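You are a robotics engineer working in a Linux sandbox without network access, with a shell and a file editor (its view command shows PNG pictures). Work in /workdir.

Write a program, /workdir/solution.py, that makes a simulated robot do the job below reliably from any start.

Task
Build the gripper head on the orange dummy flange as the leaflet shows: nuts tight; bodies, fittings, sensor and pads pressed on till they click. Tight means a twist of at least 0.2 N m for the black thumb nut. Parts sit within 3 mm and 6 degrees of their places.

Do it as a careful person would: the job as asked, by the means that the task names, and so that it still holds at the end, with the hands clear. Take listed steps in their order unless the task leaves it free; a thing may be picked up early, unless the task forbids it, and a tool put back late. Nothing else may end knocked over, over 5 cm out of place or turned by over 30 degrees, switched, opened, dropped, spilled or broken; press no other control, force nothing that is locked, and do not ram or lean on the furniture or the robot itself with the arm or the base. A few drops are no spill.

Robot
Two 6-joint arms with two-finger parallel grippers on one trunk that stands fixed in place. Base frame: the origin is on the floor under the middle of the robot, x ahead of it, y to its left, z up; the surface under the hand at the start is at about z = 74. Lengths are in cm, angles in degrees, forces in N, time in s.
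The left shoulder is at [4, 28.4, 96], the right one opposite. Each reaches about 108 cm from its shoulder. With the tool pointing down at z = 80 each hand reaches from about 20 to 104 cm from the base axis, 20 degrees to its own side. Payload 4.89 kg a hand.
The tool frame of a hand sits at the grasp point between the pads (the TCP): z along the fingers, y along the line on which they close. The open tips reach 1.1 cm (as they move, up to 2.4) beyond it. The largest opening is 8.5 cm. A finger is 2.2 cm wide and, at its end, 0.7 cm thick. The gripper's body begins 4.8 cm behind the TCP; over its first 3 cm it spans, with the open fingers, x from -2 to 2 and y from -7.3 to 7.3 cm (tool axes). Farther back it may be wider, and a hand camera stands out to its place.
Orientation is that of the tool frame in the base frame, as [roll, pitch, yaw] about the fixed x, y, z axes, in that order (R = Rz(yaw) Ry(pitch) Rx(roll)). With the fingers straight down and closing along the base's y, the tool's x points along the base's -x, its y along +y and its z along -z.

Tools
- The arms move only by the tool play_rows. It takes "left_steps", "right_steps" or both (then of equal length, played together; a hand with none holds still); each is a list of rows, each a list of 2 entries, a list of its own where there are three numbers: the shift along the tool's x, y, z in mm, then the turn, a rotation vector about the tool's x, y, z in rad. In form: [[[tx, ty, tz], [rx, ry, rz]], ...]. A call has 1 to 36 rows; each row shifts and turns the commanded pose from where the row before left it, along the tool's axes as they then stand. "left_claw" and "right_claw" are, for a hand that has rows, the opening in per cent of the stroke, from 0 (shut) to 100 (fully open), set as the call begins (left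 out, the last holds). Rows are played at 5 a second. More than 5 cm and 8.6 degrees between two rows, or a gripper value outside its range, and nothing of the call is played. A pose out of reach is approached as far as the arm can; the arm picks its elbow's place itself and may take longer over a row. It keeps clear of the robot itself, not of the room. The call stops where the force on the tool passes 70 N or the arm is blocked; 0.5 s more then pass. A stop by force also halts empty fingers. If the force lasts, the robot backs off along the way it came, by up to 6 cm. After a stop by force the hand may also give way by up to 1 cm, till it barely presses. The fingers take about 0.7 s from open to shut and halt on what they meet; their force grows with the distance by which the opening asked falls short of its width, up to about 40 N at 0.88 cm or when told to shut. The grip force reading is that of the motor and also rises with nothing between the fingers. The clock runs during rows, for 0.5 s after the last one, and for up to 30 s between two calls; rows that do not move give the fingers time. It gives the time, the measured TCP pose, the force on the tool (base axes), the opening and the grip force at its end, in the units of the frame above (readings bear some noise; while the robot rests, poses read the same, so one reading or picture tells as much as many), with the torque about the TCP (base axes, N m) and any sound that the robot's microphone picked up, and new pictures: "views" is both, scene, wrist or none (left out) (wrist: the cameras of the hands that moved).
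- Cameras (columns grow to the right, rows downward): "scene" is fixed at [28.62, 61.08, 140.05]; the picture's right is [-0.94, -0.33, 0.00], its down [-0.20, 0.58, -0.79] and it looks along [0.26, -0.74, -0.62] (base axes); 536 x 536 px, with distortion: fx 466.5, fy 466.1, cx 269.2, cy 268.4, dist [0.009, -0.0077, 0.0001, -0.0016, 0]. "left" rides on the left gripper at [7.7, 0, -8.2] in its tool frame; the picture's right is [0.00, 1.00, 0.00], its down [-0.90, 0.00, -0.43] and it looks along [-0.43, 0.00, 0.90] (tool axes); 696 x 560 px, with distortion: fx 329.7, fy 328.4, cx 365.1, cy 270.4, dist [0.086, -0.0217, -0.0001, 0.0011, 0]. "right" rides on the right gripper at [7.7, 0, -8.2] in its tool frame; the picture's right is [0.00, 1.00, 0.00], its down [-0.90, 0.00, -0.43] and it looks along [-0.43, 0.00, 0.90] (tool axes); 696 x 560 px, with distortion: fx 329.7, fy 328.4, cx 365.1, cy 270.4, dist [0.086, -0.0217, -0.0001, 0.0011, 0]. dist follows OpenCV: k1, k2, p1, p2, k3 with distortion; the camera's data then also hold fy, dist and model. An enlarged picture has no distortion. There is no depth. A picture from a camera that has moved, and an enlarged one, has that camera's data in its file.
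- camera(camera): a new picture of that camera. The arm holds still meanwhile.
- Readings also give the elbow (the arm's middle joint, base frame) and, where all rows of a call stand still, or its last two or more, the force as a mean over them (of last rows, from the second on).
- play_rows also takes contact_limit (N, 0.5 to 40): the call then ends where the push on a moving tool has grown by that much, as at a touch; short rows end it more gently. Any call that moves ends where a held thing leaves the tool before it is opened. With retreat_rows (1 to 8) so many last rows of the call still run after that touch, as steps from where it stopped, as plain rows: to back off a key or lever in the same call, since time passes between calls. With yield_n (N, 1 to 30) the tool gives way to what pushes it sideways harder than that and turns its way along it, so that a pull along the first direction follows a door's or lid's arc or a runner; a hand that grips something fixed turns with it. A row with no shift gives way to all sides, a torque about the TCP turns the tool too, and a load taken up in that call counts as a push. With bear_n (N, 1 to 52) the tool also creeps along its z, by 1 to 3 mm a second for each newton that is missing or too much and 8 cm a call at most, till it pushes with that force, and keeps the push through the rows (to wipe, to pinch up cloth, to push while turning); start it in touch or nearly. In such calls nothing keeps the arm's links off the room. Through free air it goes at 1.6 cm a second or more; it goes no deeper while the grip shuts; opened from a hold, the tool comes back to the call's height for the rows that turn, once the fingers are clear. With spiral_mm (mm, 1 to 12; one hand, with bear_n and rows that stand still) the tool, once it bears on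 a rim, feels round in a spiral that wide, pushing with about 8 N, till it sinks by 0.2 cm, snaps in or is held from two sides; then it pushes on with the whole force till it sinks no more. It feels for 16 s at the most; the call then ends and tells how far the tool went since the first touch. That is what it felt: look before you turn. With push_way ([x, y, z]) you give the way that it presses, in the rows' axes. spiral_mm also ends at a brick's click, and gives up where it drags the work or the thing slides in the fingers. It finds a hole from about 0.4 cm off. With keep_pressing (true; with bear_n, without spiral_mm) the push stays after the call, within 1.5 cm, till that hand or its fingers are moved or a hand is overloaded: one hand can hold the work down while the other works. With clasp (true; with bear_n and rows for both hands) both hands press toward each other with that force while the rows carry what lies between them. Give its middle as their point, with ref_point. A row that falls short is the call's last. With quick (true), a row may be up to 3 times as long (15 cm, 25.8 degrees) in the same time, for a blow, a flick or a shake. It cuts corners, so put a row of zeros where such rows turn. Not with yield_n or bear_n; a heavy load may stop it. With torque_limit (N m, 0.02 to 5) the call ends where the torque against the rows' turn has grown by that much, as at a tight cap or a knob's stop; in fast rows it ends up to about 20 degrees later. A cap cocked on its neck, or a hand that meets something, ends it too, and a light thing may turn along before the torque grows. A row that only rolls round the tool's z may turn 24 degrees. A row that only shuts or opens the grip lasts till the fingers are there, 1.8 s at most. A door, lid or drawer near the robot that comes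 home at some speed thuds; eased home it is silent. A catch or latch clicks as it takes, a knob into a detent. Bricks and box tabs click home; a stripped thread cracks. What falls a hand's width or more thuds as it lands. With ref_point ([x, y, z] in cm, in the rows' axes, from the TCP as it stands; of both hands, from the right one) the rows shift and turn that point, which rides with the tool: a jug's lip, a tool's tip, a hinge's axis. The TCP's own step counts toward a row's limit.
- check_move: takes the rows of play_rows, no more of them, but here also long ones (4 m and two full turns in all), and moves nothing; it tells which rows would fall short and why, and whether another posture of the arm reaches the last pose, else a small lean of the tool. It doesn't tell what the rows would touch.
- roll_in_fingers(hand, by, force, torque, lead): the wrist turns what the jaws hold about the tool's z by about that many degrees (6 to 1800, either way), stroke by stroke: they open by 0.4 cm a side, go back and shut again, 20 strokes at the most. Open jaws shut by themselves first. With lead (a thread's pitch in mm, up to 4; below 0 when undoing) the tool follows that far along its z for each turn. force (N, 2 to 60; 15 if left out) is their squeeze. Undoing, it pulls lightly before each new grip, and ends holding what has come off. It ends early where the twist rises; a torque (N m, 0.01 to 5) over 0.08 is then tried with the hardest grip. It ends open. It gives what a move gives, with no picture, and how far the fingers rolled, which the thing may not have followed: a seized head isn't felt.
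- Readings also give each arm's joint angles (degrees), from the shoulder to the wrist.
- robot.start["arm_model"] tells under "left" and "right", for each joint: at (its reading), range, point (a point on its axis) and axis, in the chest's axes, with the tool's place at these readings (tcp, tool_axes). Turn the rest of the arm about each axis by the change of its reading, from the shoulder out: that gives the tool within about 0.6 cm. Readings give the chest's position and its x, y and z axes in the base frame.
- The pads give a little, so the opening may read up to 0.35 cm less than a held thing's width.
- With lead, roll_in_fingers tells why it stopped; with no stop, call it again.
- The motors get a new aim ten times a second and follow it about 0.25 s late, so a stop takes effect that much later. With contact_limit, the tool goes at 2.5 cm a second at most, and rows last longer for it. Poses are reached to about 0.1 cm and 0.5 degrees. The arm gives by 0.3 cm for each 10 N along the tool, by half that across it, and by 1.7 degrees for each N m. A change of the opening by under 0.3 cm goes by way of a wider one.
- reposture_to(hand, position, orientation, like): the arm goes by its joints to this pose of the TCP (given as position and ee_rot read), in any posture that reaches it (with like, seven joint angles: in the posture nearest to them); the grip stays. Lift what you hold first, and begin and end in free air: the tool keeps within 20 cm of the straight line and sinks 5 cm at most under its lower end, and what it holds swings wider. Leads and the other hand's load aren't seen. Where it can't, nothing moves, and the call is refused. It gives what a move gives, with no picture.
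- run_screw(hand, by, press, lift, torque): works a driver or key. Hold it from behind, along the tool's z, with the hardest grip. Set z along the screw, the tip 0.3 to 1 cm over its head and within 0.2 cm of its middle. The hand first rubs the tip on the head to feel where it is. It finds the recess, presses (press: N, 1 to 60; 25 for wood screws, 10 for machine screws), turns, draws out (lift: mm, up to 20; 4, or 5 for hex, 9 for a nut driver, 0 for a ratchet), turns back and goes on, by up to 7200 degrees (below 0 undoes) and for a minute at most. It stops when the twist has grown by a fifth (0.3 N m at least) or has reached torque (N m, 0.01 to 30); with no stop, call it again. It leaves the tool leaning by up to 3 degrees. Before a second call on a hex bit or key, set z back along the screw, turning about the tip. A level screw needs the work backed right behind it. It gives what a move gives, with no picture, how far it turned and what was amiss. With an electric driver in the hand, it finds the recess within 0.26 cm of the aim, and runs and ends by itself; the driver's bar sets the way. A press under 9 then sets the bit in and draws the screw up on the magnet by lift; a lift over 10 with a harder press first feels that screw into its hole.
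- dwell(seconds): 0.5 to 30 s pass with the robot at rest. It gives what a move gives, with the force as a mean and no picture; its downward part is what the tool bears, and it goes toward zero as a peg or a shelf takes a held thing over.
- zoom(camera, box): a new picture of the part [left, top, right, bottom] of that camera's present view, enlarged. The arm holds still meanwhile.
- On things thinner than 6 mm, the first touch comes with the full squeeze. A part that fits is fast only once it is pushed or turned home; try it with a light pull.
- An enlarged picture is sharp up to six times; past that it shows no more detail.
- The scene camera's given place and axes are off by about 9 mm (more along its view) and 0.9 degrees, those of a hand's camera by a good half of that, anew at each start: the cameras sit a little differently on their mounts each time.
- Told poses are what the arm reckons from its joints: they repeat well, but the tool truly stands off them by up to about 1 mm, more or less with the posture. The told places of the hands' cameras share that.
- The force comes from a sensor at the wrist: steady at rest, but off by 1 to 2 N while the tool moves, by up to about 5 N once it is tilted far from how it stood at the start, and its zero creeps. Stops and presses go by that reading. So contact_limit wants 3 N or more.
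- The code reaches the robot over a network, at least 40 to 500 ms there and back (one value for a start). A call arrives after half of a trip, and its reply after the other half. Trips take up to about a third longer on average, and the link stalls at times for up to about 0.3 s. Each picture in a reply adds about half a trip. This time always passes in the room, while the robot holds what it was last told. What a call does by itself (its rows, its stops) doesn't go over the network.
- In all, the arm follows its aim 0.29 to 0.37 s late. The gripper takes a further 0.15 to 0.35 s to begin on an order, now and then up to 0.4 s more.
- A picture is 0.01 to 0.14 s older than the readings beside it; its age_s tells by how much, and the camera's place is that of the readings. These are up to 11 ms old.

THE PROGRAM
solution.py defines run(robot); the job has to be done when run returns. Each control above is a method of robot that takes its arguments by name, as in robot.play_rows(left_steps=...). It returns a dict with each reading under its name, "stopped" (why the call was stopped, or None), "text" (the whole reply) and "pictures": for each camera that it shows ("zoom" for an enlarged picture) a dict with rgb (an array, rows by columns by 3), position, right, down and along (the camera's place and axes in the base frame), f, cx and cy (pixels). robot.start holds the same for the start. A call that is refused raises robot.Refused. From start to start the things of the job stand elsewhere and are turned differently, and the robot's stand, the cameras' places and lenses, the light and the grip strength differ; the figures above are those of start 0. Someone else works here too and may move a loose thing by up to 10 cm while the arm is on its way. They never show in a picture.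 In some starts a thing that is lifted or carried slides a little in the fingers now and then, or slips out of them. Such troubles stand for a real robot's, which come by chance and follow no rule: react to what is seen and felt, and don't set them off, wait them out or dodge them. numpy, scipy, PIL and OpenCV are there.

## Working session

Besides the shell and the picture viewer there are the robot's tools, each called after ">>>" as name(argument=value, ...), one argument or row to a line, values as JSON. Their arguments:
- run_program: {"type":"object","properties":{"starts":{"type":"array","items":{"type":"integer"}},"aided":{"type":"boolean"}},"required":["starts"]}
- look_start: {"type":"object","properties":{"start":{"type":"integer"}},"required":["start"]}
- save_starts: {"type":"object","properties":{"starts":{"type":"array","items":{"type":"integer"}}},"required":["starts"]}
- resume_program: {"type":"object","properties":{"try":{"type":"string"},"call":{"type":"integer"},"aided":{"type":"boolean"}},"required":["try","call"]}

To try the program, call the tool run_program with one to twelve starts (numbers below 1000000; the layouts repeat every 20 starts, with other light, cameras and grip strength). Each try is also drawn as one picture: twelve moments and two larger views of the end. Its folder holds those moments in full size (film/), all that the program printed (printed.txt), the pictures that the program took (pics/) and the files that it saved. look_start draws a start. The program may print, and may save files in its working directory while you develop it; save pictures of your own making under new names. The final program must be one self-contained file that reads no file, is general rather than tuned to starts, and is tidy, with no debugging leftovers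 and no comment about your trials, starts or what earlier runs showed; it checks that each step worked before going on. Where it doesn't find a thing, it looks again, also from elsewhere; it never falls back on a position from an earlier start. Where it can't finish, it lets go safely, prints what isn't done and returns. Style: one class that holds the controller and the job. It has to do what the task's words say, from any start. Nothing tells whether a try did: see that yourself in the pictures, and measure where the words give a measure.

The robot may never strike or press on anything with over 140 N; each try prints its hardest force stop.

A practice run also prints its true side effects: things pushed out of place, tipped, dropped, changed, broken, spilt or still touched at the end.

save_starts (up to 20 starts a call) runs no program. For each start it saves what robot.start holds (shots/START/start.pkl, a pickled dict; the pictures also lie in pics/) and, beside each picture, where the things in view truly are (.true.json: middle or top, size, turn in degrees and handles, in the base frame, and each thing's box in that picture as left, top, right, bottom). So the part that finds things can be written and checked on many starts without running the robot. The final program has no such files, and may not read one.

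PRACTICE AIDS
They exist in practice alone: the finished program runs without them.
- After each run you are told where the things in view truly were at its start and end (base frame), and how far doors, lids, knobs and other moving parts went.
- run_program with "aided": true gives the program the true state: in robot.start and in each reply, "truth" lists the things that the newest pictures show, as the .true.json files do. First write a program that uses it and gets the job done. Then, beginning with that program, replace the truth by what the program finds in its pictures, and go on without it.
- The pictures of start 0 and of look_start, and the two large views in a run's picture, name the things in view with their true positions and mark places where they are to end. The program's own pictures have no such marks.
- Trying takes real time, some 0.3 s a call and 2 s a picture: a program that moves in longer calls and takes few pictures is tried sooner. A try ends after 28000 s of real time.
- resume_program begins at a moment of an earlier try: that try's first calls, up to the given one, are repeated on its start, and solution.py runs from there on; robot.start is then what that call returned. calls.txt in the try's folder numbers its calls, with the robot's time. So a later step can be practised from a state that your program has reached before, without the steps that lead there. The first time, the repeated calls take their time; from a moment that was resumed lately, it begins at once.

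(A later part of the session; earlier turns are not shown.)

```bash
cd /workdir; cat src/30_vision.py
```

```text
# ------------------------------------------------------------------------------------------- pictures

def told_camera(picture):
    left, _, right = np.linalg.svd(np.c_[picture["right"], picture["down"], picture["along"]])
    pose = shift(*picture["position"])
    pose[:3, :3] = left @ right
    return pose


def view_of(picture, correction, screens=()):
    """A picture as a pinhole view.  The screens are the things in front of it that ride with the camera."""
    focal = np.array([picture["f"], picture.get("fy", picture["f"])], float)
    centre = np.array([picture["cx"], picture["cy"]], float)
    rgb = np.ascontiguousarray(picture["rgb"])
    valid = np.full(rgb.shape[:2], 255, np.uint8)
    if picture.get("dist") is not None:
        lens = np.array([[focal[0], 0, centre[0]], [0, focal[1], centre[1]], [0, 0, 1]])
        rgb, valid = (cv2.undistort(image, lens, np.asarray(picture["dist"], float)) for image in (rgb, valid))
    valid = cv2.erode(valid, np.ones((9, 9), np.uint8), borderValue=0) == 255
    smooth = cv2.GaussianBlur(rgb.astype(np.float32), (0, 0), 0.9)
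    told = told_camera(picture)
    field = edge_field(smooth) * valid[..., None]
    return Record(rgb=smooth, field=field, sharp=np.linalg.norm(cv2.GaussianBlur(field, (0, 0), 1), axis=2) > 0.4,
                  valid=valid, focal=focal, centre=centre, told=told, pose=told @ correction, screens=list(screens))


def project(view, points, camera=None):
    local = apply(inverse(view.pose if camera is None else camera), points)
    return local[..., :2] / np.maximum(local[..., 2:], 0.5) * view.focal + view.centre


def on_level(view, pixels, z):
    """Where the rays through the pixels meet the height z."""
    flat = (np.atleast_2d(pixels) - view.centre) / view.focal
    rays = np.c_[flat, np.ones(len(flat))] @ view.pose[:3, :3].T
    eye = view.pose[:3, 3]
    return eye + rays * ((z - eye[2]) / np.minimum(rays[:, 2:], -0.05))


def in_picture(view, pixels):
    rows, columns = view.valid.shape
    spots = np.rint(np.clip(pixels, 0, [columns - 1, rows - 1])).astype(int)
    return view.valid[spots[..., 1], spots[..., 0]]


def sample(image, pixels):
    return cv2.remap(image, pixels.astype(np.float32), None, cv2.INTER_LINEAR, borderMode=cv2.BORDER_REPLICATE)


def pixels_per_cm(view, point):
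    return view.focal[0] / max(apply(inverse(view.pose), point)[2], 1.0)


def unhidden(view, points, others):
    """Which points are neither behind one of the other things nor behind the fingers."""
    eye, clear = view.pose[:3, 3], np.ones(len(points), bool)
    rays = unit(points - eye)
    for other in itertools.chain(others, view.screens):
        offset = apply(other.pose, other.form.middle) - eye
        near = clear & (offset @ offset - (rays @ offset) ** 2 < other.form.radius ** 2)
        if near.any():
            back = inverse(other.pose)
            clear[near] = ~hidden_by(other.form, apply(back, points[near]), apply(back, eye))
    return clear


def outline(view, form, pose, others=()):
    """The edge samples of a shape that the view shows: indices, pixels and unit normals in the picture."""
    index = np.flatnonzero(in_picture(view, project(view, apply(pose, form.points))))
    if len(index):
        eye = apply(inverse(pose), view.pose[:3, 3])
        sight = unit(eye - form.points[index])
        one, other, along = (np.einsum("ij,ij->i", sight, way[index]) for way in (form.one, form.other, form.along))
        index = index[np.where(form.crease[index], np.maximum(one, other) > 0.12, one * other < 0) & (abs(along) < 0.97)]
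        index = index[~hidden_by(form, form.points[index], eye)]
        index = index[unhidden(view, apply(pose, form.points[index]), others)]
    pixels = project(view, apply(pose, form.points[index]))
    tangents = (project(view, apply(pose, form.points[index] + 0.01 * form.along[index])) - pixels) * 100
    return Record(index=index, pixels=pixels, normals=unit(tangents[:, ::-1] * [1, -1]),
                  lengths=np.linalg.norm(tangents, axis=1) * form.length[index])


def nearest_edges(view, line, reach):
    """For each sample of an outline: the way along its normal to the best edge in reach, and how clear it is."""
    span = int(np.ceil(reach)) + 2
    steps = np.arange(-span, span + 1)
    spots = line.pixels[:, None] + steps[:, None] * line.normals[:, None]
    side = (line.normals[:, ::-1] * [1, -1])[:, None]
    before, middle, after = (sample(view.rgb, spots + k * side) for k in (-1.5, 0, 1.5))
    profile = (before + middle + after) / 3
    across = np.linalg.norm(profile[:, 2:] - profile[:, :-2], axis=2) / 2
    lengthwise = np.linalg.norm(after - before, axis=2)[:, 1:-1] / 3
    clearness = np.maximum(across - 1.3 * lengthwise, 0)
    clearness = clearness ** 2 / (clearness ** 2 + 9)
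    inner = across[:, 1:-1]
    peaks = (inner >= across[:, :-2]) & (inner > across[:, 2:])
    merit = peaks * clearness[:, 1:-1] * inner ** 0.3 * np.exp(-(steps[2:-2] / reach) ** 2)
    rows, best = np.arange(len(merit)), merit.argmax(axis=1)
    low, top, high = (across[rows, best + k] for k in range(3))
    fine = np.clip(0.5 * (high - low) / np.maximum(2 * top - low - high, 1e-6), -0.5, 0.5)
    return steps[2:-2][best] + fine, clearness[rows, best + 1] * peaks[rows, best]


def edge_field(rgb):
    """Two numbers a pixel: a vector that is about 1 long on a sharp edge and turns twice as fast as the edge."""
    gx, gy = (cv2.Sobel(rgb, -1, *order, ksize=1, scale=0.5) for order in ((1, 0), (0, 1)))
    field = cv2.GaussianBlur(np.dstack([(gx * gx - gy * gy).sum(axis=2), (2 * gx * gy).sum(axis=2)]), (0, 0), 0.8)
    slope = np.sqrt(np.linalg.norm(field, axis=2))
    ridge = cv2.morphologyEx(slope, cv2.MORPH_TOPHAT, np.ones((7, 7), np.uint8))
    return field * ((ridge / (slope + 0.01)) ** 2 / (cv2.dilate(ridge, np.ones((3, 3), np.uint8)) ** 2 + 7))[..., None]


def doubled(normals):
    x, y = normals.T
    return np.c_[x * x - y * y, 2 * x * y]


def best_shift(field, line, reach):
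    """The shift, within reach, that lays most of an outline on edges, and the length that then lies on them."""
    reach = np.broadcast_to(np.ceil(reach).astype(int), 2)
    spots = np.rint(line.pixels).astype(int)
    low, size = spots.min(axis=0), np.ptp(spots, axis=0) + 1
    stamp = np.zeros((size[1], size[0], 2), np.float32)
    np.add.at(stamp, tuple((spots - low).T[::-1]), doubled(line.normals) * line.lengths[:, None])
    window = cv2.warpAffine(field, np.c_[np.eye(2), reach - low], tuple((size + 2 * reach).tolist()))
    _, length, _, corner = cv2.minMaxLoc(cv2.matchTemplate(window, stamp, cv2.TM_CCORR))
    return corner - reach, length


def edge_equations(view, form, pose, reach, others):
    """How a shape's edges miss those in a view, and how that changes as each edge point moves in the room.

    With a long reach the outline is matched as a whole, with a short one sample by sample."""
    line = outline(view, form, pose, others)
    if len(line.index) < 8:
        return None
    points = apply(pose, form.points[line.index])
    scale = pixels_per_cm(view, points.mean(axis=0))
    if reach > 0.65:
        misses, trust = line.normals @ best_shift(view.field, line, reach * scale)[0], 0.3
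    else:
        pixels = float(np.clip(reach * scale, 2.5, 45))
        misses, clearness = nearest_edges(view, line, pixels)
        trust = clearness / (1 + (3 * misses / pixels) ** 2)
    local = apply(inverse(view.pose), points)
    slope = line.normals * view.focal / local[:, 2:]
    slope = np.c_[slope, -np.einsum("ij,ij->i", slope, local[:, :2]) / local[:, 2]] @ view.pose[:3, :3].T
    noise = 0.7 + 0.015 * scale
    weights = trust / noise ** 2 * np.minimum(line.lengths / scale / 0.5, 1)
    return Record(points=points, slope=slope, misses=misses, weights=weights)


def leverage(equations, frame):
    """How the misses change with a twist of the edge points about a frame."""
    slope = equations.slope @ frame[:3, :3]
    return np.c_[slope, np.cross(apply(inverse(frame), equations.points), slope)]


def stiffness(spread):
    return 1 / np.r_[spread[:3], np.radians(spread[3:])] ** 2


def fit(views, form, pose, spread, reaches, others=(), frame=None):
    """Moves a shape onto its edges in the views.  The spread says how far it may be off, in the frame's axes."""
    if frame is None:
        frame = shift(*apply(pose, form.middle))
    local, offset = inverse(frame) @ pose, np.zeros(6)
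    for reach in reaches:
        matrix, pull = np.diag(stiffness(spread)), -stiffness(spread) * offset
        for view in views:
            equations = edge_equations(view, form, pose, reach, others)
            if equations:
                lever = leverage(equations, frame)
                matrix += lever.T @ (lever * equations.weights[:, None])
                pull += lever.T @ (equations.weights * equations.misses)
        offset += np.linalg.solve(matrix, pull)
        pose = frame @ twist(offset) @ local
    return pose


def calibrate(views, bench, correction):
    """Finds both the bench and how a camera truly sits on its hand, from views of the flange."""
    prior = np.r_[stiffness([3, 3, 0.15, 0.3, 0.3, 5]), stiffness([0.6, 0.6, 0.6, 0.8, 0.8, 0.8])]
    start, offset = moved_to(bench, [*bench[:2, 3], MAT_LEVEL]), np.r_[np.zeros(6), untwist(correction)]
    for reach in (4, 2, 0.6, 0.6, 0.5, 0.4, 0.3, 0.3, 0.2, 0.15, 0.1, 0.1, 0.1):
        matrix, pull = np.diag(prior), -prior * offset
        for view in views:
            view.pose = view.told @ correction
            equations = edge_equations(view, FLANGE, bench, reach, ())
            if equations:
                lever = np.c_[leverage(equations, bench), -leverage(equations, view.pose)]
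                matrix += lever.T @ (lever * equations.weights[:, None])
                pull += lever.T @ (equations.weights * equations.misses)
        offset += np.linalg.solve(matrix, pull)
        bench, correction = start @ twist(offset[:6]), twist(offset[6:])
    for view in views:
        view.pose = view.told @ correction
    return bench, correction


def tint(rgb, colour):
    """How well pixels agree with a colour name, from 0 to 1, whatever the light."""
    red, green, blue = np.moveaxis(np.log(rgb + 12), -1, 0)
    signs = {"orange": np.minimum((red - green - 0.14) / 0.1, (red - blue - 0.32) / 0.15),
             "blue": (blue - red - 0.5) / 0.2,
             "yellow": np.minimum((green - blue - 0.25) / 0.15, (green - red + 0.25) / 0.1)}
    signs["brown"] = signs["orange"]
    return np.clip(signs[colour] if colour in signs else 1 - np.max(list(signs.values()), axis=0), 0, 1)


def silhouette(view, things, margin):
    """The pixels that the things cover, widened by so many pixels."""
    mask = np.zeros(view.valid.shape, np.uint8)
    for thing in things:
        for piece in thing.form.pieces:
            corners = apply(inverse(view.pose) @ thing.pose, np.vstack([piece.foot, piece.top]))
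            ahead, behind = corners[corners[:, 2] > 1][:, None], corners[corners[:, 2] <= 1]
            cuts = ahead + (behind - ahead) * (ahead[..., 2:] - 1) / (ahead - behind)[..., 2:]
            if len(ahead):
                pixels = project(view, np.vstack([ahead[:, 0], cuts.reshape(-1, 3)]), np.eye(4))
                cv2.fillConvexPoly(mask, cv2.convexHull(np.rint(pixels).astype(np.int32)), 1)
    return cv2.dilate(mask, cv2.getStructuringElement(cv2.MORPH_ELLIPSE, (2 * int(margin) + 1,) * 2)) > 0


def alongside(points, directions, line, across, beyond):
    """Which points of edges, with their doubled directions, run beside which samples of an outline."""
    offsets = points[:, None] - line.pixels
    x, y = line.normals.T
    return ((np.abs(offsets[..., 0] * x + offsets[..., 1] * y) < across)
            & (np.abs(offsets[..., 0] * y - offsets[..., 1] * x) < line.lengths / 2 + beyond)
            & (directions @ doubled(line.normals).T > 0.6))


def explained_edges(view, thing, line, slack, others):
    """How many pixels of sharp edge the view shows on a thing, and how many of them its outline explains."""
    points = np.argwhere(silhouette(view, [thing], slack + 1) & view.sharp)[:, ::-1]
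    stride = 1 + len(points) // 400
    points = points[::stride]
    points = points[unhidden(view, on_level(view, points, apply(thing.pose, thing.form.middle)[2]), others)]
    close = alongside(points, unit(view.field[points[:, 1], points[:, 0]]), line, slack + 1, 2.0)
    return stride * len(points) / 2.5, stride * close.any(axis=1).sum() / 2.5


def skin_tints(view, form, pose, others):
    """For each colour of a shape, how well the pixels on it agree with that colour."""
    eye = apply(inverse(pose), view.pose[:3, 3])
    index = np.flatnonzero(np.einsum("ij,ij->i", unit(eye - form.skin), form.skin_normals) > 0.25)
    points = apply(pose, form.skin[index])
    pixels = project(view, points)
    seen = ~hidden_by(form, form.skin[index], eye) & in_picture(view, pixels) & unhidden(view, points, others)
    for colour in set(form.skin_colours[index[seen]]):
        chosen = seen & (form.skin_colours[index] == colour)
        yield colour, tint(sample(view.rgb, pixels[None, chosen])[0], colour)


def agreement(views, form, pose, others=(), play=0.0):
    """How well the views bear out a shape, which may be off by the play in each of them.

    Gives the share of its edges that is seen, the share of the edges seen on it that it explains, the share of
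    its colours, the length of edge that is in view, and a merit that weighs all the evidence."""
    sums, tints = np.zeros(4), {}
    for view in views:
        here = fit([view], form, pose, [play, play, 1e-3, 0.01, 0.01, 0.3], (2 * play, play), others) if play else pose
        line = outline(view, form, here, others)
        if len(line.index) < 8:
            continue
        scale = pixels_per_cm(view, apply(here, form.points[line.index]).mean(axis=0))
        slack = 1.0 + 0.025 * scale
        misses, clearness = nearest_edges(view, line, 1.5 * slack)
        merged = alongside(line.pixels, doubled(line.normals), line, 3.0, 0.0) | np.eye(len(misses), dtype=bool)
        lengths = line.lengths / merged.sum(axis=1)
        found = lengths @ (merged * np.sqrt(clearness) * np.exp(-(misses / slack) ** 4)).max(axis=1)
        thing = Record(form=form, pose=here)
        sums += np.array([found, lengths.sum(), *explained_edges(view, thing, line, slack, others)]) / scale
        for colour, values in skin_tints(view, form, here, others):
            tints.setdefault(colour, []).extend(values)
    found, expected, seen, explained = sums
    telling = set(form.skin_colours) - {"steel", "black"} or tints
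    return Record(edges=found / max(expected, 2.0), explained=explained / max(seen, 2.0), length=expected,
                  colours=min((np.mean(tints.get(colour, 0.0)) for colour in telling), default=0.0),
                  merit=explained - 0.5 * (expected - found) - (seen - explained))


def ground_grid(frame, limits, cell, z):
    xs, ys = np.arange(limits[0], limits[1], cell), np.arange(limits[2], limits[3], cell)
    return apply(frame, np.stack(np.meshgrid(xs, ys, [z], indexing="ij"), axis=-1)[:, :, 0])


def best_rectangle(evidence, cell, length, width, yaws):
    """The cell and yaw at which a rectangle holds the most evidence and its rim the least, with that merit."""
    half = int(np.hypot(length, width) / 2 / cell) + 4
    x, y = np.mgrid[-half:half + 1, -half:half + 1] * cell
    best = (-np.inf, None, None)
    for yaw in yaws:
        cos, sin = np.cos(np.radians(yaw)), np.sin(np.radians(yaw))
        beyond = np.maximum(np.abs(x * cos + y * sin) - length / 2, np.abs(y * cos - x * sin) - width / 2)
        inside = np.clip(0.5 - beyond / cell, 0, 1)
        rim = np.clip(3 - beyond / cell, 0, 1) - inside
        merits = cv2.filter2D(evidence.astype(np.float32), -1, inside / inside.sum() - 0.7 * rim / rim.sum(),
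                              borderType=cv2.BORDER_CONSTANT)
        if merits.max() > best[0]:
            best = (float(merits.max()), np.unravel_index(merits.argmax(), merits.shape), yaw)
    return best


def find_flange(views):
    """The rough bench frame, from the view that shows the flange's orange base best; None if none shows it."""
    grid = ground_grid(np.eye(4), (15, 120, -70, 70), 0.5, MAT_LEVEL + 0.9)
    found = []
    for view in views:
        pixels = project(view, grid)
        orange = tint(sample(view.rgb, pixels), "orange") * in_picture(view, pixels)
        merit, cell, yaw = best_rectangle(orange, 0.5, 8, 31, range(-45, 46, 3))
        if merit > 0.25:
            guess = shift(*grid[cell][:2], MAT_LEVEL) @ turn("z", yaw)
            for slide in (0, -1.5, 1.5, -3, 3):
                pose = fit([view], FLANGE, guess @ shift(y=slide), [3, 3, 0.5, 0.5, 0.5, 5], (1.5, 1, 1, 0.6, 0.4, 0.3))
                match = agreement([view], FLANGE, pose)
                found.append((match.length * match.edges ** 2, match.edges, pose))
    _, edges, pose = max(found, key=lambda entry: entry[0], default=(0, 0, None))
    return shift(*pose[:2, 3], MAT_LEVEL) @ turn("z", heading(pose)) if edges > 0.5 else None


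def edge_length(views, form, pose, others):
    """How much of a shape's outline lies on sharp edges, summed over the views."""
    total = 0.0
    for view in views:
        line = outline(view, form, pose, others)
        if len(line.index):
            near = sample(view.field, line.pixels + np.arange(-2, 3)[:, None, None] * line.normals)
            total += (near * doubled(line.normals)).sum(axis=2).max(axis=0) @ form.length[line.index]
    return total


def find_leaflet(views, bench):
    """The pose of the leaflet, which stands somewhere behind the flange."""
    pose, others = bench, [Record(form=FLANGE, pose=bench)]
    for offsets in ([shift(x=x) for x in (-0.5, 0, 0.6)], [shift(y=y) for y in np.arange(-8, 8, 0.6)],
                    [shift(x=x) @ turn("z", yaw) for x in (-0.5, 0, 0.5) for yaw in (-1.5, 0, 1.5)]):
        poses = [fit(views, LEAFLET, pose @ offset, [1, 1, 0.02, 0.1, 0.1, 2], (0.5, 0.3, 0.2), others)
                 for offset in offsets]
        pose = max(poses, key=lambda tried: edge_length(views, LEAFLET, tried, others))
    return pose
```

```bash
cd /workdir; cat src/40_finder.py src/45_grips.py
```

```text
# ---------------------------------------------------------------------------------- finding the parts

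def resting(form, rotation, place):
    """The pose of a turned shape that rests on the level of a place, with its middle over it."""
    middle = apply(rotation, form.middle)
    return shift(*(place - [middle[0], middle[1], apply(rotation, form.corners)[:, 2].min()])) @ rotation


def middle_of(part):
    return apply(part.pose, part.form.middle)


def ground_level(bench, point):
    x, y, _ = apply(inverse(bench), point)
    return MAT_LEVEL - (0 if MAT[0] < x < MAT[1] and MAT[2] < y < MAT[3] else MAT_THICKNESS)


def settled(part):
    """A part's pose, put straight if it is as near to one of its ways to rest as can be measured."""
    up = part.pose[2, :3]
    rest = max((rotation[2, :3] * [a, a, 1] for rotation, _ in RESTS[part.kind] for a in BOTH), key=lambda way: way @ up)
    off = np.cross(rest, up)
    if np.linalg.norm(off) * part.form.radius ** 1.5 > 0.2:
        return part.pose
    return part.pose @ twist([*part.form.middle, *off]) @ shift(*-part.form.middle)


def grounded(part, bench):
    """A part's pose, put at the table's level if it is near that."""
    pose = settled(part)
    lift = max(ground_level(bench, point) - point[2] for point in apply(pose, part.form.cloud))
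    return shift(z=lift) @ pose if abs(lift) < 0.45 else pose


def set_aside(view, thing, width):
    """Takes the edges along a thing's outline off the view's sharp edges, so that no part is made of them."""
    line = outline(view, thing.form, thing.pose)
    covered = np.zeros(view.sharp.shape, np.uint8)
    for pixel, half in zip(line.pixels, line.normals[:, ::-1] * [0.5, -0.5] * line.lengths[:, None]):
        cv2.line(covered, *np.rint([pixel - half, pixel + half]).astype(int).tolist(), 1, int(width * ground_scale(view)))
    view.sharp = view.sharp & (covered == 0)


def ground_scale(view):
    return view.focal[0] / (view.pose[2, 3] - MAT_LEVEL)


def strange_spots(view, table, things):
    """Clusters of edges over the table that lie on none of the things."""
    scale = ground_scale(view)
    free = view.valid & silhouette(view, [table], 1.5 * scale) & ~silhouette(view, things + view.screens, 0.3 * scale)
    strong = (view.sharp & free).astype(np.uint8)
    _, labels, stats, _ = cv2.connectedComponentsWithStats(strong)
    strong &= (stats[:, 2:4].max(axis=1) > 0.45 * scale)[labels]
    joined = cv2.dilate(strong, cv2.getStructuringElement(cv2.MORPH_ELLIPSE, (int(0.7 * scale),) * 2))
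    count, labels = cv2.connectedComponents(joined)
    rim = ~view.valid | silhouette(view, view.screens, 0.3 * scale)
    spots = []
    for label in range(1, count):
        cluster = labels == label
        pixels = np.argwhere(cluster & (strong > 0))[:, ::-1]
        length = len(pixels) / 2.5 / scale
        if length > 2:
            spots.append(Record(view=view, pixels=pixels, length=length, whole=not (cluster & rim).any(), free=free))
    return spots


def plan_of(spot, place, half, scale):
    """The surroundings of a spot as its camera would see them if it looked straight down."""
    view, size = spot.view, int(2 * half * scale)
    plan = Record(pose=moved_to(turn("x", 180), view.pose[:3, 3]), centre=np.zeros(2), screens=[],
                  focal=np.full(2, scale * (view.pose[2, 3] - place[2])), valid=np.ones((size, size), bool))
    plan.centre = size / 2 - project(plan, place)
    grid = np.stack(np.meshgrid(np.arange(size), np.arange(size)), axis=-1).reshape(-1, 2)
    pixels = project(view, on_level(plan, grid, place[2])).reshape(size, size, 2)
    plan.field = edge_field(sample(view.rgb, pixels)) * sample(spot.free.astype(np.float32), pixels)[..., None]
    return plan


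def guesses(spot, level, kind, rests):
    """The poses in which a kind of part, resting on a level, fits a spot best, each with its merit."""
    form = FORMS[kind]
    scale, found = float(np.clip(45 / form.radius, 7, 14)), []
    points = on_level(spot.view, spot.pixels, level + 1)
    centre, extent = (points.min(axis=0) + points.max(axis=0)) / 2, np.ptp(points, axis=0)[:2]
    colours = set(form.skin_colours) - {"steel", "black"}
    near = (spot.pixels[:, None] + np.array([[4, 0], [-4, 0], [0, 4], [0, -4]]))[:8000]
    if np.linalg.norm(extent) < 0.6 * form.radius or any(tint(sample(spot.view.rgb, near), c).sum() < 15 for c in colours):
        return []
    plan = plan_of(spot, centre, extent.max() / 2 + 1.4 * form.radius + 2, scale)
    for rotation, period in rests:
        height = apply(resting(form, rotation, np.zeros(3)), form.middle)[2]
        place = on_level(plan, project(plan, centre), level + height)[0] - height * UP
        swing = np.linalg.norm(apply(rotation, form.corners - form.middle)[:, :2], axis=1).max() * scale
        tried = []
        for yaw in period * fractions(np.radians(period) * swing, 3):
            pose = resting(form, turn("z", yaw) @ rotation, place)
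            line = outline(plan, form, pose)
            pixels, length = best_shift(plan.field, line, (extent / 2 + 0.3 * form.radius) * scale)
            way = on_level(plan, project(plan, centre) + pixels, level + height)[0] - place
            tried.append(((length - 0.25 * line.lengths.sum()) / scale, shift(*way[:2]) @ pose))
        merits = np.array([merit for merit, _ in tried])
        peaks = np.flatnonzero((merits >= np.roll(merits, 1)) & (merits >= np.roll(merits, -1)))
        found += [tried[k] for k in peaks[np.argsort(-merits[peaks])[:1 + (period > 180)]]]
    return found


def measure(views, kind, pose, others, reach=0.3):
    """A part fitted to the views from a rough pose, with how well they bear it out."""
    form = FORMS[kind]
    tilt = 8 / form.radius ** 1.5
    pose = fit(views, form, pose, [1, 1, 0.1, tilt, tilt, 10], (reach, 0.3, 0.2, 0.15, 0.15), others)
    match = agreement(views, form, pose, others, 0.1 * (len(views) > 1))
    coloured = bool(set(form.skin_colours) - {"steel", "black"})
    sure = min(match.edges, match.colours) > 0.5 and match.edges + match.explained > 1.42 - 0.3 * coloured and match.merit > 2
    return Record(kind=kind, form=form, pose=pose, match=match, sure=sure)


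def is_possible(part, table, things):
    """Whether a part is over the table and cuts into nothing."""
    points = apply(part.pose, part.form.cloud)
    below = apply(inverse(table.pose), [middle_of(part)]) * [1, 1, 0] - UP
    return outside(table.form, below)[0] < 0.1 and clearance(np.c_[points, 0 * points[:, 0]], things) > -0.35


def identify(spot, views, levels, kinds, table, things):
    """The part that explains a spot best, or None.  Lying poses are tried when no upright one is convincing."""
    parts = []
    for chosen in (slice(0, 1), slice(1, None)):
        found = [(merit, kind, pose) for level in levels for kind in kinds
                 for merit, pose in guesses(spot, level, kind, RESTS[kind][chosen]) if merit > 0]
        for _, kind, pose in sorted(found, key=lambda entry: -entry[0])[:7]:
            part = measure([spot.view], kind, pose, things)
            if part.match.merit > -1 and part.match.colours > 0.4 and is_possible(part, table, things):
                parts.append(measure(views, kind, part.pose, things))
                DEBUG(None, parts[-1])
        best = max((part for part in parts if part.sure), key=lambda part: part.match.merit, default=None)
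        if best and best.match.explained > 0.88:
            break
    return best


def find_parts(views, bench, things, wanted):
    """Those of the wanted kinds of part that the views show on the table, besides the things that are known."""
    wanted = list(wanted)
    parts, tried, table = [], set(), Record(form=TABLE_TOP, pose=bench)
    for view in views:
        set_aside(view, table, 0.5)
    spots = [strange_spots(view, table, things) for view in views]
    while True:
        fresh = [spot for some in spots for spot in some if (id(spot.view), spot.pixels.tobytes()) not in tried]
        if not fresh or not wanted:
            return parts
        spot = max(fresh, key=lambda spot: spot.length * (1 if spot.whole else 0.15))
        tried.add((id(spot.view), spot.pixels.tobytes()))
        level = ground_level(bench, on_level(spot.view, spot.pixels.mean(axis=0), MAT_LEVEL + 1)[0])
        part = identify(spot, views, [level], sorted(set(wanted)), table, things + parts)
        DEBUG(spot, part)
        if part:
            parts.append(part)
            wanted.remove(part.kind)
            spots = [strange_spots(view, table, things + parts) if silhouette(view, [part], 0).any() else some
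                     for view, some in zip(views, spots)]


# ------------------------------------------------------------------------------------ grips and seats

ROUND = ("nut", "fitting", "sensor")

# For each kind: its widths across y and x where it is held, the heights at which it may be held (best first),
# and how far the finger tips go past that place.
HOLDS = {
    "plate": ((4.8,), (0.4,), 0.25),
    "beam": ((3.62,), (0.7,), 0.45),
    "nut": ((2.42,), (0.96,), 0.6),
    "body": ((5.38, 3.97), (1.7,), 1.1),
    "fitting": ((1.58,), (2.95,), 1.15),
    "sensor": ((1.3,), (4.2, 3.2, 5.2), 1.6),
    "jaw": ((0.8, 1.6), (3.4,), 1.3),
    "pad": ((1.48, 2.26), (1.1,), 0.75),
}


def grips_of(kind):
    """The ways to hold a kind of part, as tool poses in its frame, with their widths and what speaks against each."""
    widths, heights, depth = HOLDS[kind]
    grips = []
    for (quarter, width), (rank, height) in itertools.product(enumerate(widths), enumerate(heights)):
        fingers = hand_balls(width + 0.16)
        for tilt, short, aside in itertools.product(range(-180, 180, 15), (0, 0.3, 0.6, 0.9, 1.3), (0, -0.55, 0.55)):
            tool = (shift(z=height) @ turn("z", 90 * quarter) @ TOOL_DOWN @ turn("y", tilt)
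                    @ shift(aside, 0, depth - short - tip_reach(width)))
            balls = carried(tool[None], fingers)[0]
            if depth - short > 0.1 and (outside(FORMS[kind], balls[:, :3]) > balls[:, 3]).all():
                grips.append((tool, width, 6 * rank + 12 * short + 14 * abs(aside) + 3 * (kind == "jaw") * quarter))
    tools, widths, costs = (np.array(column) for column in zip(*grips))
    return Record(tools=tools, widths=widths, costs=costs)


def alike(kind, pose):
    """The poses in which a part fills the same room as in this one."""
    if kind in ROUND and 30 < lean(pose) < 150:
        pose = pose @ turn("z", np.degrees(np.arctan2(pose[2, 1], pose[2, 0])))
    step = 15 if kind in ROUND and not 30 < lean(pose) < 150 else 180
    return np.array([pose @ turn("z", yaw) for yaw in range(0, 360, step)])


def leaflet_seats():
    """The parts' places in the bench frame, in the leaflet's order, with what each sits on and how deep."""
    def seat(kind, host, depth, x, y, z):
        return Record(kind=kind, form=FORMS[kind], host=host, depth=depth, place=shift(x, y, z) @ turn("z", 90))

    flange = Record(kind="flange", form=FLANGE, place=np.eye(4))
    plate = seat("plate", flange, STUD_TOP - DISC_TOP, 0, 0, DISC_TOP)
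    beam = seat("beam", flange, STUD_TOP - PLATE_TOP, 0, 0, PLATE_TOP)
    nuts = [seat("nut", flange, STUD_TOP - BEAM_TOP, 0, side * STUD, BEAM_TOP) for side in BOTH]
    bodies = [seat("body", beam, 0.91, 0, side * POST, BEAM_TOP) for side in BOTH]
    fittings = [seat("fitting", beam, 1.0, 0, side * PORT, BEAM_TOP - 1) for side in BOTH]
    sensor = seat("sensor", beam, 1.0, 0, 0, BEAM_TOP - 1)
    jaws = [seat("jaw", body, 1.41, *(body.place[:3, 3] + [side * SLOT, 0, 1.57])) for body in bodies for side in (1, -1)]
    pads = [seat("pad", jaw, 1.8, *(jaw.place[:3, 3] + 2.75 * UP)) for jaw in jaws]
    return [plate, beam, *nuts, *bodies, *fittings, sensor, *jaws, *pads]
```

```bash
cd /workdir; cat src/50_motion.py src/60_job.py src/70_mount.py
```

```text
# -------------------------------------------------------------------------------------------- the job

HANDS = ("left", "right")
STILL = [[0, 0, 0], [0, 0, 0]]


class GripperHeadJob:
    """Holds the robot, what is known of the bench, and the steps of the job."""

    def __init__(self, robot):
        self.robot = robot
        self.reply = robot.start
        self.arms = {hand: arm_of(robot.start, hand) for hand in HANDS}
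        self.corrections = {hand: np.eye(4) for hand in HANDS}
        self.rests = {}
        self.grips = {kind: grips_of(kind) for kind in FORMS}
        self.seats = leaflet_seats()
        self.bench = None
        self.flanges = {}
        self.leaflet = None
        self.loose = []
        self.mounted = []
        self.load = None
        self.hand = None

    # ---- the robot

    def call(self, name, **arguments):
        self.reply = getattr(self.robot, name)(**arguments)
        return self.reply

    def tool(self, hand=None):
        hand = hand or self.hand
        pose = shift(*self.reply[f"{hand}_position"])
        pose[:3, :3] = Rotation.from_euler("xyz", self.reply[f"{hand}_ee_rot"], degrees=True).as_matrix()
        return pose

    def gap(self, hand=None):
        return float(np.clip(self.reply[f"{hand or self.hand}_finger_gap"], 0, STROKE))

    def play(self, rows, gap=None, **options):
        options[f"{self.hand}_steps"] = rows
        if gap is not None:
            options[f"{self.hand}_claw"] = float(np.clip(100 * gap / STROKE, 0, 100))
        return self.call("play_rows", **options)

    def follow(self, poses, gap=None, settle=0, **options):
        """Leads the tool through the poses, one a row.  Tells whether it got to the last."""
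        poses = list(poses) + [poses[-1]] * settle
        for first in range(0, len(poses), 36):
            chain = [self.tool()] + poses[first:first + 36]
            steps = [untwist(inverse(a) @ b) for a, b in zip(chain, chain[1:])]
            reply = self.play([[(10 * step[:3]).tolist(), step[3:].tolist()] for step in steps], gap, **options)
            if reply["stopped"] or distance(self.tool(), chain[-1]) > 0.6 or angle_between(self.tool(), chain[-1]) > 1.5:
                return False
        return True

    def glide(self, goal, step=1.5, **options):
        """A straight move."""
        arm = self.arms[self.hand]
        start, end = tool_numbers(arm, self.tool()), tool_numbers(arm, goal)
        end[3] = start[3] + (end[3] - start[3] + 180) % 360 - 180
        return self.follow(sweep(start, end, step), **options)

    def look(self, point=None, radius=None):
        """A view from the working hand's camera, enlarged round a point if one is given."""
        if point is None:
            picture = self.robot.camera(camera=self.hand)["pictures"][self.hand]
        else:
            lens = self.robot.start["pictures"][self.hand]
            size = np.array(lens["rgb"].shape[1::-1])
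            local = apply(inverse(self.tool() @ CAMERA_MOUNT @ self.corrections[self.hand]), point)
            depth = max(local[2], 3.0)
            half = np.clip(lens["f"] * radius / depth, 60, size / 2)
            middle = np.clip(lens["f"] * local[:2] / depth + [lens["cx"], lens["cy"]], half, size - half)
            box = np.rint(np.r_[middle - half, middle + half]).astype(int).tolist()
            picture = self.robot.zoom(camera=self.hand, box=box)["pictures"]["zoom"]
        return self.hand_view(self.hand, picture)

    def hand_view(self, hand, picture):
        tool = told_camera(picture) @ inverse(CAMERA_MOUNT)
        view = view_of(picture, self.corrections[hand], [Record(form=hand_shape(self.gap(hand)), pose=tool)])
        view.tool = tool
        return view

    # ---- keeping clear

    def on_bench(self, *forms):
        if self.bench is None:
            return []
        leaflet = self.leaflet or Record(form=LEAFLET_RANGE, pose=self.bench)
        return [leaflet if form is LEAFLET else Record(form=form, pose=self.bench) for form in forms]

    def things(self, *left_out):
        """All that stands on the bench."""
        parts = [part for part in self.loose + self.mounted if not any(part is other for other in left_out)]
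        return self.on_bench(FLANGE, RACKS, LEAFLET, MACHINE) + parts

    def arm_room(self, hand, tools, idle=None):
        """For each tool pose, how far the arm's links stay from everything; below zero if it is out of reach."""
        posture = postures(self.arms[hand], tools)
        room = clearance(posture.balls[:, :-3], self.on_bench(WALL, MACHINE, LEAFLET, TABLE_TOP), 6) - 0.6
        room = np.minimum(room, posture.balls[:, :17, 2].min(axis=1) - MAT_LEVEL - 12)
        body = carried(tools, hand_balls(STROKE)[-7:])
        room = np.minimum(room, balls_apart(body, posture.balls[:, -10:]) - 2)
        other = HANDS[hand == "left"]
        idle = self.rests.get(other) if idle is None else idle
        if idle is not None:
            theirs = np.concatenate([postures(self.arms[other], idle[None]).balls,
                                     carried(idle[None], np.r_[hand_balls(STROKE)[-7:], [[0, 0, -4, 7]]])], axis=1)
            room = np.minimum(room, balls_apart(np.concatenate([body, posture.balls[:, :17]], axis=1), theirs) - 3)
        return np.where(posture.reached, room, -9.0)

    def room(self, hand, tools, gap, things, load=None, idle=None):
        """For each tool pose, how far arm, hand and load stay from the things and the furniture."""
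        balls = hand_balls(gap)
        if load is not None:
            points = apply(load.grip, load.form.cloud)
            balls = np.vstack([balls, np.c_[points, np.zeros(len(points))][::1 + len(points) // 300]])
        fixed = self.on_bench(WALL, TABLE_TOP) + [Record(form=STAND, pose=np.eye(4))]
        wrist = postures(self.arms[hand], tools).balls[:, 6:17]
        balls = np.concatenate([carried(tools, balls), wrist], axis=1)
        return np.minimum(clearance(balls, things + fixed), self.arm_room(hand, tools, idle) + 1)

    def route(self, goal, gap):
        """Tool poses that lead to the goal clear of everything, by way of higher places if need be."""
        arm, things, idle = self.arms[self.hand], self.things(), self.tool(HANDS[self.hand == "left"])

        def room(tools):
            return self.room(self.hand, tools, gap, things, self.load, idle)

        def is_free(a, b):
            if (a, b) not in legs:
                tools = sweep(stops[a], stops[b], 1.2, 4)
                wanted = np.full(len(tools), 2.0)
                for pose, tight in zip(ends, tightness):
                    way = np.linalg.norm(tools[:, :3, 3] - pose[:3, 3], axis=1)
                    wanted = np.minimum(wanted, tight - 0.15 + 0.04 * np.maximum(way - 12, 0))
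                legs[a, b] = postures(arm, tools[2:]).reached.all() and bool((room(tools) >= wanted).all())
            return legs[a, b]

        ends, legs = np.array([self.tool(), goal]), {}
        tightness = room(ends)
        start, end = (tool_numbers(arm, pose) for pose in ends)
        stops, firsts, lasts = [start, end], [0], [1]
        for numbers, chosen in ((start, firsts), (end, lasts)):
            inward = unit((arm.base - numbers[:3]) * [1, 1, 0] - [0, arm.base[1], 0])
            for height, back, level in itertools.product((88, 93, 99, 106, 118), (0, 4, 12, 25), (1, 0)):
                if height > numbers[2] - 6 and (level or back):
                    chosen.append(len(stops))
                    stops.append(np.r_[(numbers[:3] + back * inward)[:2], height, numbers[3], level * numbers[4:]])
        weights = np.array([1, 1, 1, 0.2, 0.3, 0.3])
        ways = [list(dict.fromkeys([0, a, b, 1])) for a in firsts for b in lasts]
        ways.sort(key=lambda way: np.linalg.norm(np.diff([stops[k] for k in way], axis=0) * weights, axis=1).sum())
        for way in ways:
            pairs = list(zip(way, way[1:]))
            if all(is_free(*pair) for pair in pairs[::2] + pairs[1::2]):
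                pace = 2.5 if self.load else 3.5
                return np.concatenate([sweep(stops[a], stops[b], pace, 7) for a, b in pairs])
        return None

    def travel(self, goal, gap=None, settle=1):
        poses = self.route(goal, max(self.gap(), gap or 0))
        return poses is not None and self.follow(poses, gap, settle)

    def choose_rests(self):
        """Where each arm waits while the other works."""
        for hand, side in zip(HANDS, (1, -1)):
            places = itertools.product((108, 116, 124), (32, 26, 20), (36, 42))
            tools = np.array([tool_pose([x, side * y, z]) for z, y, x in places])
            self.rests[hand] = tools[np.argmax(np.minimum(self.room(hand, tools, STROKE, self.things()), 2.5))]

    def use(self, hand):
        """Makes a hand the working one, after sending the other to its rest."""
        if hand != self.hand:
            self.hand = HANDS[hand == "left"]
            if distance(self.tool(), self.rests[self.hand]) > 2:
                self.travel(self.rests[self.hand], settle=0)
            self.hand = hand

    def viewpoints(self, hand, point, away, yaw=None, tilt=(0, 0)):
        """Free tool poses from which the camera sees a point past the fingers, each with its cost, best first."""
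        arm = self.arms[hand]
        if yaw is None:
            yaw = 0.5 * np.degrees(np.arctan2(point[1] - arm.base[1], point[0] - arm.base[0]))
        aim = shift(*(-CAMERA_MOUNT[:3, 3] - away * unit(np.array([-0.16, 0, 1]))))
        leans = (0, -12, 12, -24, 24, -38, 38)
        options = np.array(list(itertools.product((0, -30, 30, -70, 70), leans, leans)), float)
        tools = np.array([tool_pose(point, yaw + option[0], option[1:] + tilt) @ aim for option in options])
        costs = np.linalg.norm(options * [0.3, 1, 1], axis=1)
        order = [k for k in np.argsort(costs)[self.arm_room(hand, tools)[np.argsort(costs)] > 1][:30]]
        free = self.room(hand, tools[order], STROKE, self.things()) > 1.9 if order else []
        return [(costs[k], tools[k]) for k, fine in zip(order, free) if fine]

    def look_at(self, point, away, radius, hands=HANDS, **bearing):
        """Takes the handiest camera to where it sees a point well.  Returns the view, or None."""
        options = [(cost + 8 * (hand != self.hand), hand, tool) for hand in hands
                   for cost, tool in self.viewpoints(hand, point, away, **bearing)[:3]]
        for _, hand, tool in sorted(options, key=lambda option: option[0]):
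            self.use(hand)
            if self.travel(tool, STROKE, settle=2):
                return self.look(point, radius)
        return None

    # ---- finding things

    def find_bench(self):
        """Finds the flange in the first pictures, or else while the hands look about."""
        pictures = self.robot.start["pictures"]
        self.bench = find_flange([view_of(pictures["scene"], np.eye(4))]
                                 + [self.hand_view(hand, pictures[hand]) for hand in HANDS])
        for x, (self.hand, side) in itertools.product((55, 42, 68), zip(HANDS, (1, -1))):
            if self.bench is None and self.travel(tool_pose([x, 22 * side - 8, 114])):
                scene = view_of(self.robot.camera(camera="scene")["pictures"]["scene"], np.eye(4))
                self.bench = find_flange([self.look(), scene])
        self.hand = None
        return self.bench is not None

    def calibrate_camera(self, hand):
        """Looks at the flange from several sides to learn how the hand's camera sits."""
        views = []
        for yaw, tilt in ((-75, (0, 0)), (0, (0, -28)), (0, (0, 8)), (75, (0, 0))):
            view = self.look_at(apply(self.bench, [0, 0, 3]), 28, 15, [hand], yaw=yaw, tilt=tilt)
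            views += [view] if view else []
        flange, correction = calibrate(views, self.bench, self.corrections[hand])
        if len(views) < 3 or agreement(views, FLANGE, flange).edges < 0.7:
            return False
        self.flanges[hand], self.corrections[hand] = flange, correction
        poses = list(self.flanges.values())
        self.bench = shift(*np.mean(poses, axis=0)[:2, 3], MAT_LEVEL) @ turn("z", heading(np.mean(poses, axis=0)))
        return True

    def views_of(self, places):
        views = [self.look_at(apply(self.bench, [x, y, 1]), 33, 17.5, list(self.flanges)) for x, y in places]
        return [view for view in views if view]

    def missing(self):
        """The kinds of the parts that are needed and whose places are not known."""
        kinds = [seat.kind for seat in self.seats]
        for part in self.loose + self.mounted:
            kinds.remove(part.kind)
        return kinds

    def survey(self):
        views = []
        for hand, places in (("right", [(0, -16), (0, -33), (18, -35), (-17, -33), (-17, -16), (-17, 1), (0, 1)]),
                             ("left", [(0, 18), (18, 24), (0, 33), (-17, 35), (-17, 18)])):
            self.calibrate_camera(hand)
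            views += self.views_of(places)
        self.leaflet = Record(form=LEAFLET, pose=find_leaflet(views, self.bench))
        self.loose = find_parts(views, self.bench, self.things(), self.missing())
        for part in self.loose:
            part.pose = grounded(part, self.bench)

    # ---- choosing a grip

    def rate(self, hand, poses, grips, things, slacks, steepest):
        """For each grip, the best of the part's poses to use it in: the tool pose, the opening and the cost."""
        tools = (poses[:, None] @ grips.tools).reshape(-1, 4, 4)
        widths = np.tile(grips.widths, len(poses))
        slopes = np.degrees(np.arccos(np.clip(-tools[:, 2, 2], -1, 1)))
        posture = postures(self.arms[hand], tools)
        costs, openings = np.full(len(tools), np.inf), np.zeros(len(tools))
        for width in set(widths):
            index = np.flatnonzero(posture.reached & (widths == width) & (slopes < steepest) & (abs(tools[:, 2, 1]) < 0.3))
            index = index[self.room(hand, tools[index], width, things) > 0.08] if len(index) else index
            for rank, slack in enumerate(slacks):
                if len(index):
                    raised = (np.array([shift(z=z) for z in (0.6, 1.7, 3.2, 5, 8)])[:, None] @ tools[index]).reshape(-1, 4, 4)
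                    room = self.room(hand, raised, width + 2 * slack, things).reshape(5, -1).min(axis=0)
                    cost = np.where(room > 0.12, 7 * rank + 40 * np.maximum(0.65 - room, 0), np.inf)
                    better = index[cost < costs[index]]
                    costs[index], openings[better] = np.minimum(costs[index], cost), width + 2 * slack
                    index = index[cost > 7 * (rank + 1)]
        costs += 0.4 * slopes + 6 * (posture.spin / 150) ** 2 + 0.5 * np.maximum(np.abs(posture.bend - 87) - 55, 0)
        best = costs.reshape(len(poses), -1).argmin(axis=0) * len(grips.costs) + np.arange(len(grips.costs))
        return Record(tools=tools[best], openings=openings[best], costs=costs[best])

    def plan(self, part, goals, hands=HANDS, steepest=50):
        """The best way to take a part up so that it can be put down in one of the goal poses, or None."""
        plans, things = [], self.things(part)
        for hand in hands:
            grips = self.grips[part.kind]
            take = self.rate(hand, alike(part.kind, part.pose), grips, things, (0.9, 0.5, 0.25), 62)
            usable = np.flatnonzero(np.isfinite(take.costs))
            if len(usable):
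                grips = Record(tools=grips.tools[usable], widths=grips.widths[usable], costs=grips.costs[usable])
                put = self.rate(hand, goals, grips, things, (0.4, 0.2), steepest)
                costs = grips.costs + take.costs[usable] + 1.5 * put.costs + 4 * (hand != self.hand)
                k = costs.argmin()
                plans.append(Record(hand=hand, cost=costs[k], width=grips.widths[k], take=take.tools[usable[k]],
                                    opening=take.openings[usable[k]], put=put.tools[k], release=put.openings[k]))
        return min((plan for plan in plans if np.isfinite(plan.cost)), key=lambda plan: plan.cost, default=None)

    # ---- taking a part up

    def take(self, part, plan):
        self.use(plan.hand)
        tips = apply(plan.take, [0, 0, tip_reach(plan.opening)])[2]
        rise = shift(z=MAT_LEVEL + 8.5 - tips)
        if not self.travel(rise @ plan.take, plan.opening, settle=2):
            return False
        view = self.look(middle_of(part), part.form.radius + 3)
        seen = measure([view], part.kind, part.pose, self.things(part), 0.6)
        NOTE("take", view, seen, part)
        if not seen.sure:
            return False
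        grip = inverse(plan.take) @ part.pose
        part.pose = settled(seen)
        tool = part.pose @ inverse(grip)
        self.glide(rise @ tool)
        self.glide(tool, 0.5, contact_limit=5)
        self.play([STILL], 0)
        self.loose = [other for other in self.loose if other is not part]
        if abs(self.gap() - plan.width + 0.15) > 0.35:
            return False
        self.load = Record(kind=part.kind, form=part.form, grip=inverse(self.tool()) @ part.pose, gap=self.gap())
        self.glide(shift(z=4) @ self.tool(), 1.0)
        return True

    def holds(self):
        return self.gap() > self.load.gap - 0.3

    def aim(self, seat):
        """The tool pose, near the present one, that has the load in its seat."""
        yaw = heading(inverse(seat.pose) @ self.tool() @ self.load.grip)
        return seat.pose @ turn("z", yaw if seat.kind in ROUND else 180 * round(yaw / 180)) @ inverse(self.load.grip)

    def sight(self, seat):
        load, host = self.load, seat.host
        view = self.look(apply(seat.pose, [0, 0, seat.depth + 1]), load.form.radius + 3)
        host_pose = seat.pose @ inverse(seat.place) @ host.place
        others = [thing for thing in self.things(host) if thing.form is not host.form or host.kind != "flange"]
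        held = Record(kind=load.kind, form=load.form, pose=view.tool @ load.grip)
        frame = view.tool @ shift(z=1.5)
        before = held.pose
        held.pose = fit([view], load.form, held.pose, [0.3, 0.1, 0.08, 1, 3, 2], (0.4, 0.3, 0.2, 0.12, 0.08, 0.06), self.things(), frame)
        held.match = agreement([view], load.form, held.pose, self.things())
        NOTE("held", view, held, Record(pose=before))
        found = Record(kind=host.kind, form=host.form)
        found.pose = fit([view], host.form, host_pose, [0.3, 0.3, 0.05, 0.3, 0.3, 2], (0.3, 0.2, 0.12, 0.08, 0.06), others + [held])
        found.match = agreement([view], host.form, found.pose, others + [held])
        NOTE("host", view, found, Record(pose=host_pose))
        load.grip = inverse(self.tool()) @ held.pose
        seat.pose = found.pose @ inverse(host.place) @ seat.place

    def mount(self, seat, plan):
        seat.pose = self.flanges[self.hand] @ seat.place
        if not self.travel(shift(z=seat.depth + 1.0) @ plan.put, settle=2) or not self.holds():
            return False
        self.sight(seat)
        self.glide(shift(z=seat.depth + 0.4) @ self.aim(seat), 0.5, settle=1)
        self.sight(seat)
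        self.goal = goal = self.aim(seat)
        self.glide(shift(z=seat.depth + 0.3) @ goal)
        self.glide(shift(z=-0.3) @ goal, 0.2, contact_limit=4)
        self.play([STILL] * 2)
        down = (self.tool()[:3, :3].T @ -UP).tolist()
        if self.tool()[2, 3] - goal[2, 3] > seat.depth - 0.45 and seat.kind != "nut":
            self.play([STILL] * 3, bear_n=8, spiral_mm=3, push_way=down)
        if seat.kind == "nut":
            for _ in range(4):
                reply = self.call("roll_in_fingers", hand=self.hand, by=1800, torque=0.35, lead=1.0)
                NOTE("nut", self.look(seat.pose[:3, 3], 5), None, None)
                if reply["stopped"]:
                    break
        else:
            for force in (8, 16, 28):
                self.play([STILL] * 5, bear_n=force, push_way=down)
        self.play([STILL], plan.release)
        self.glide(shift(z=5) @ self.tool(), 1.0)
        self.load = self.goal = None
        view = self.look(middle_of(seat), seat.form.radius + 3)
        NOTE("done", view, measure([view], seat.kind, seat.pose, self.things()), seat)
        self.mounted.append(seat)
        return True
```

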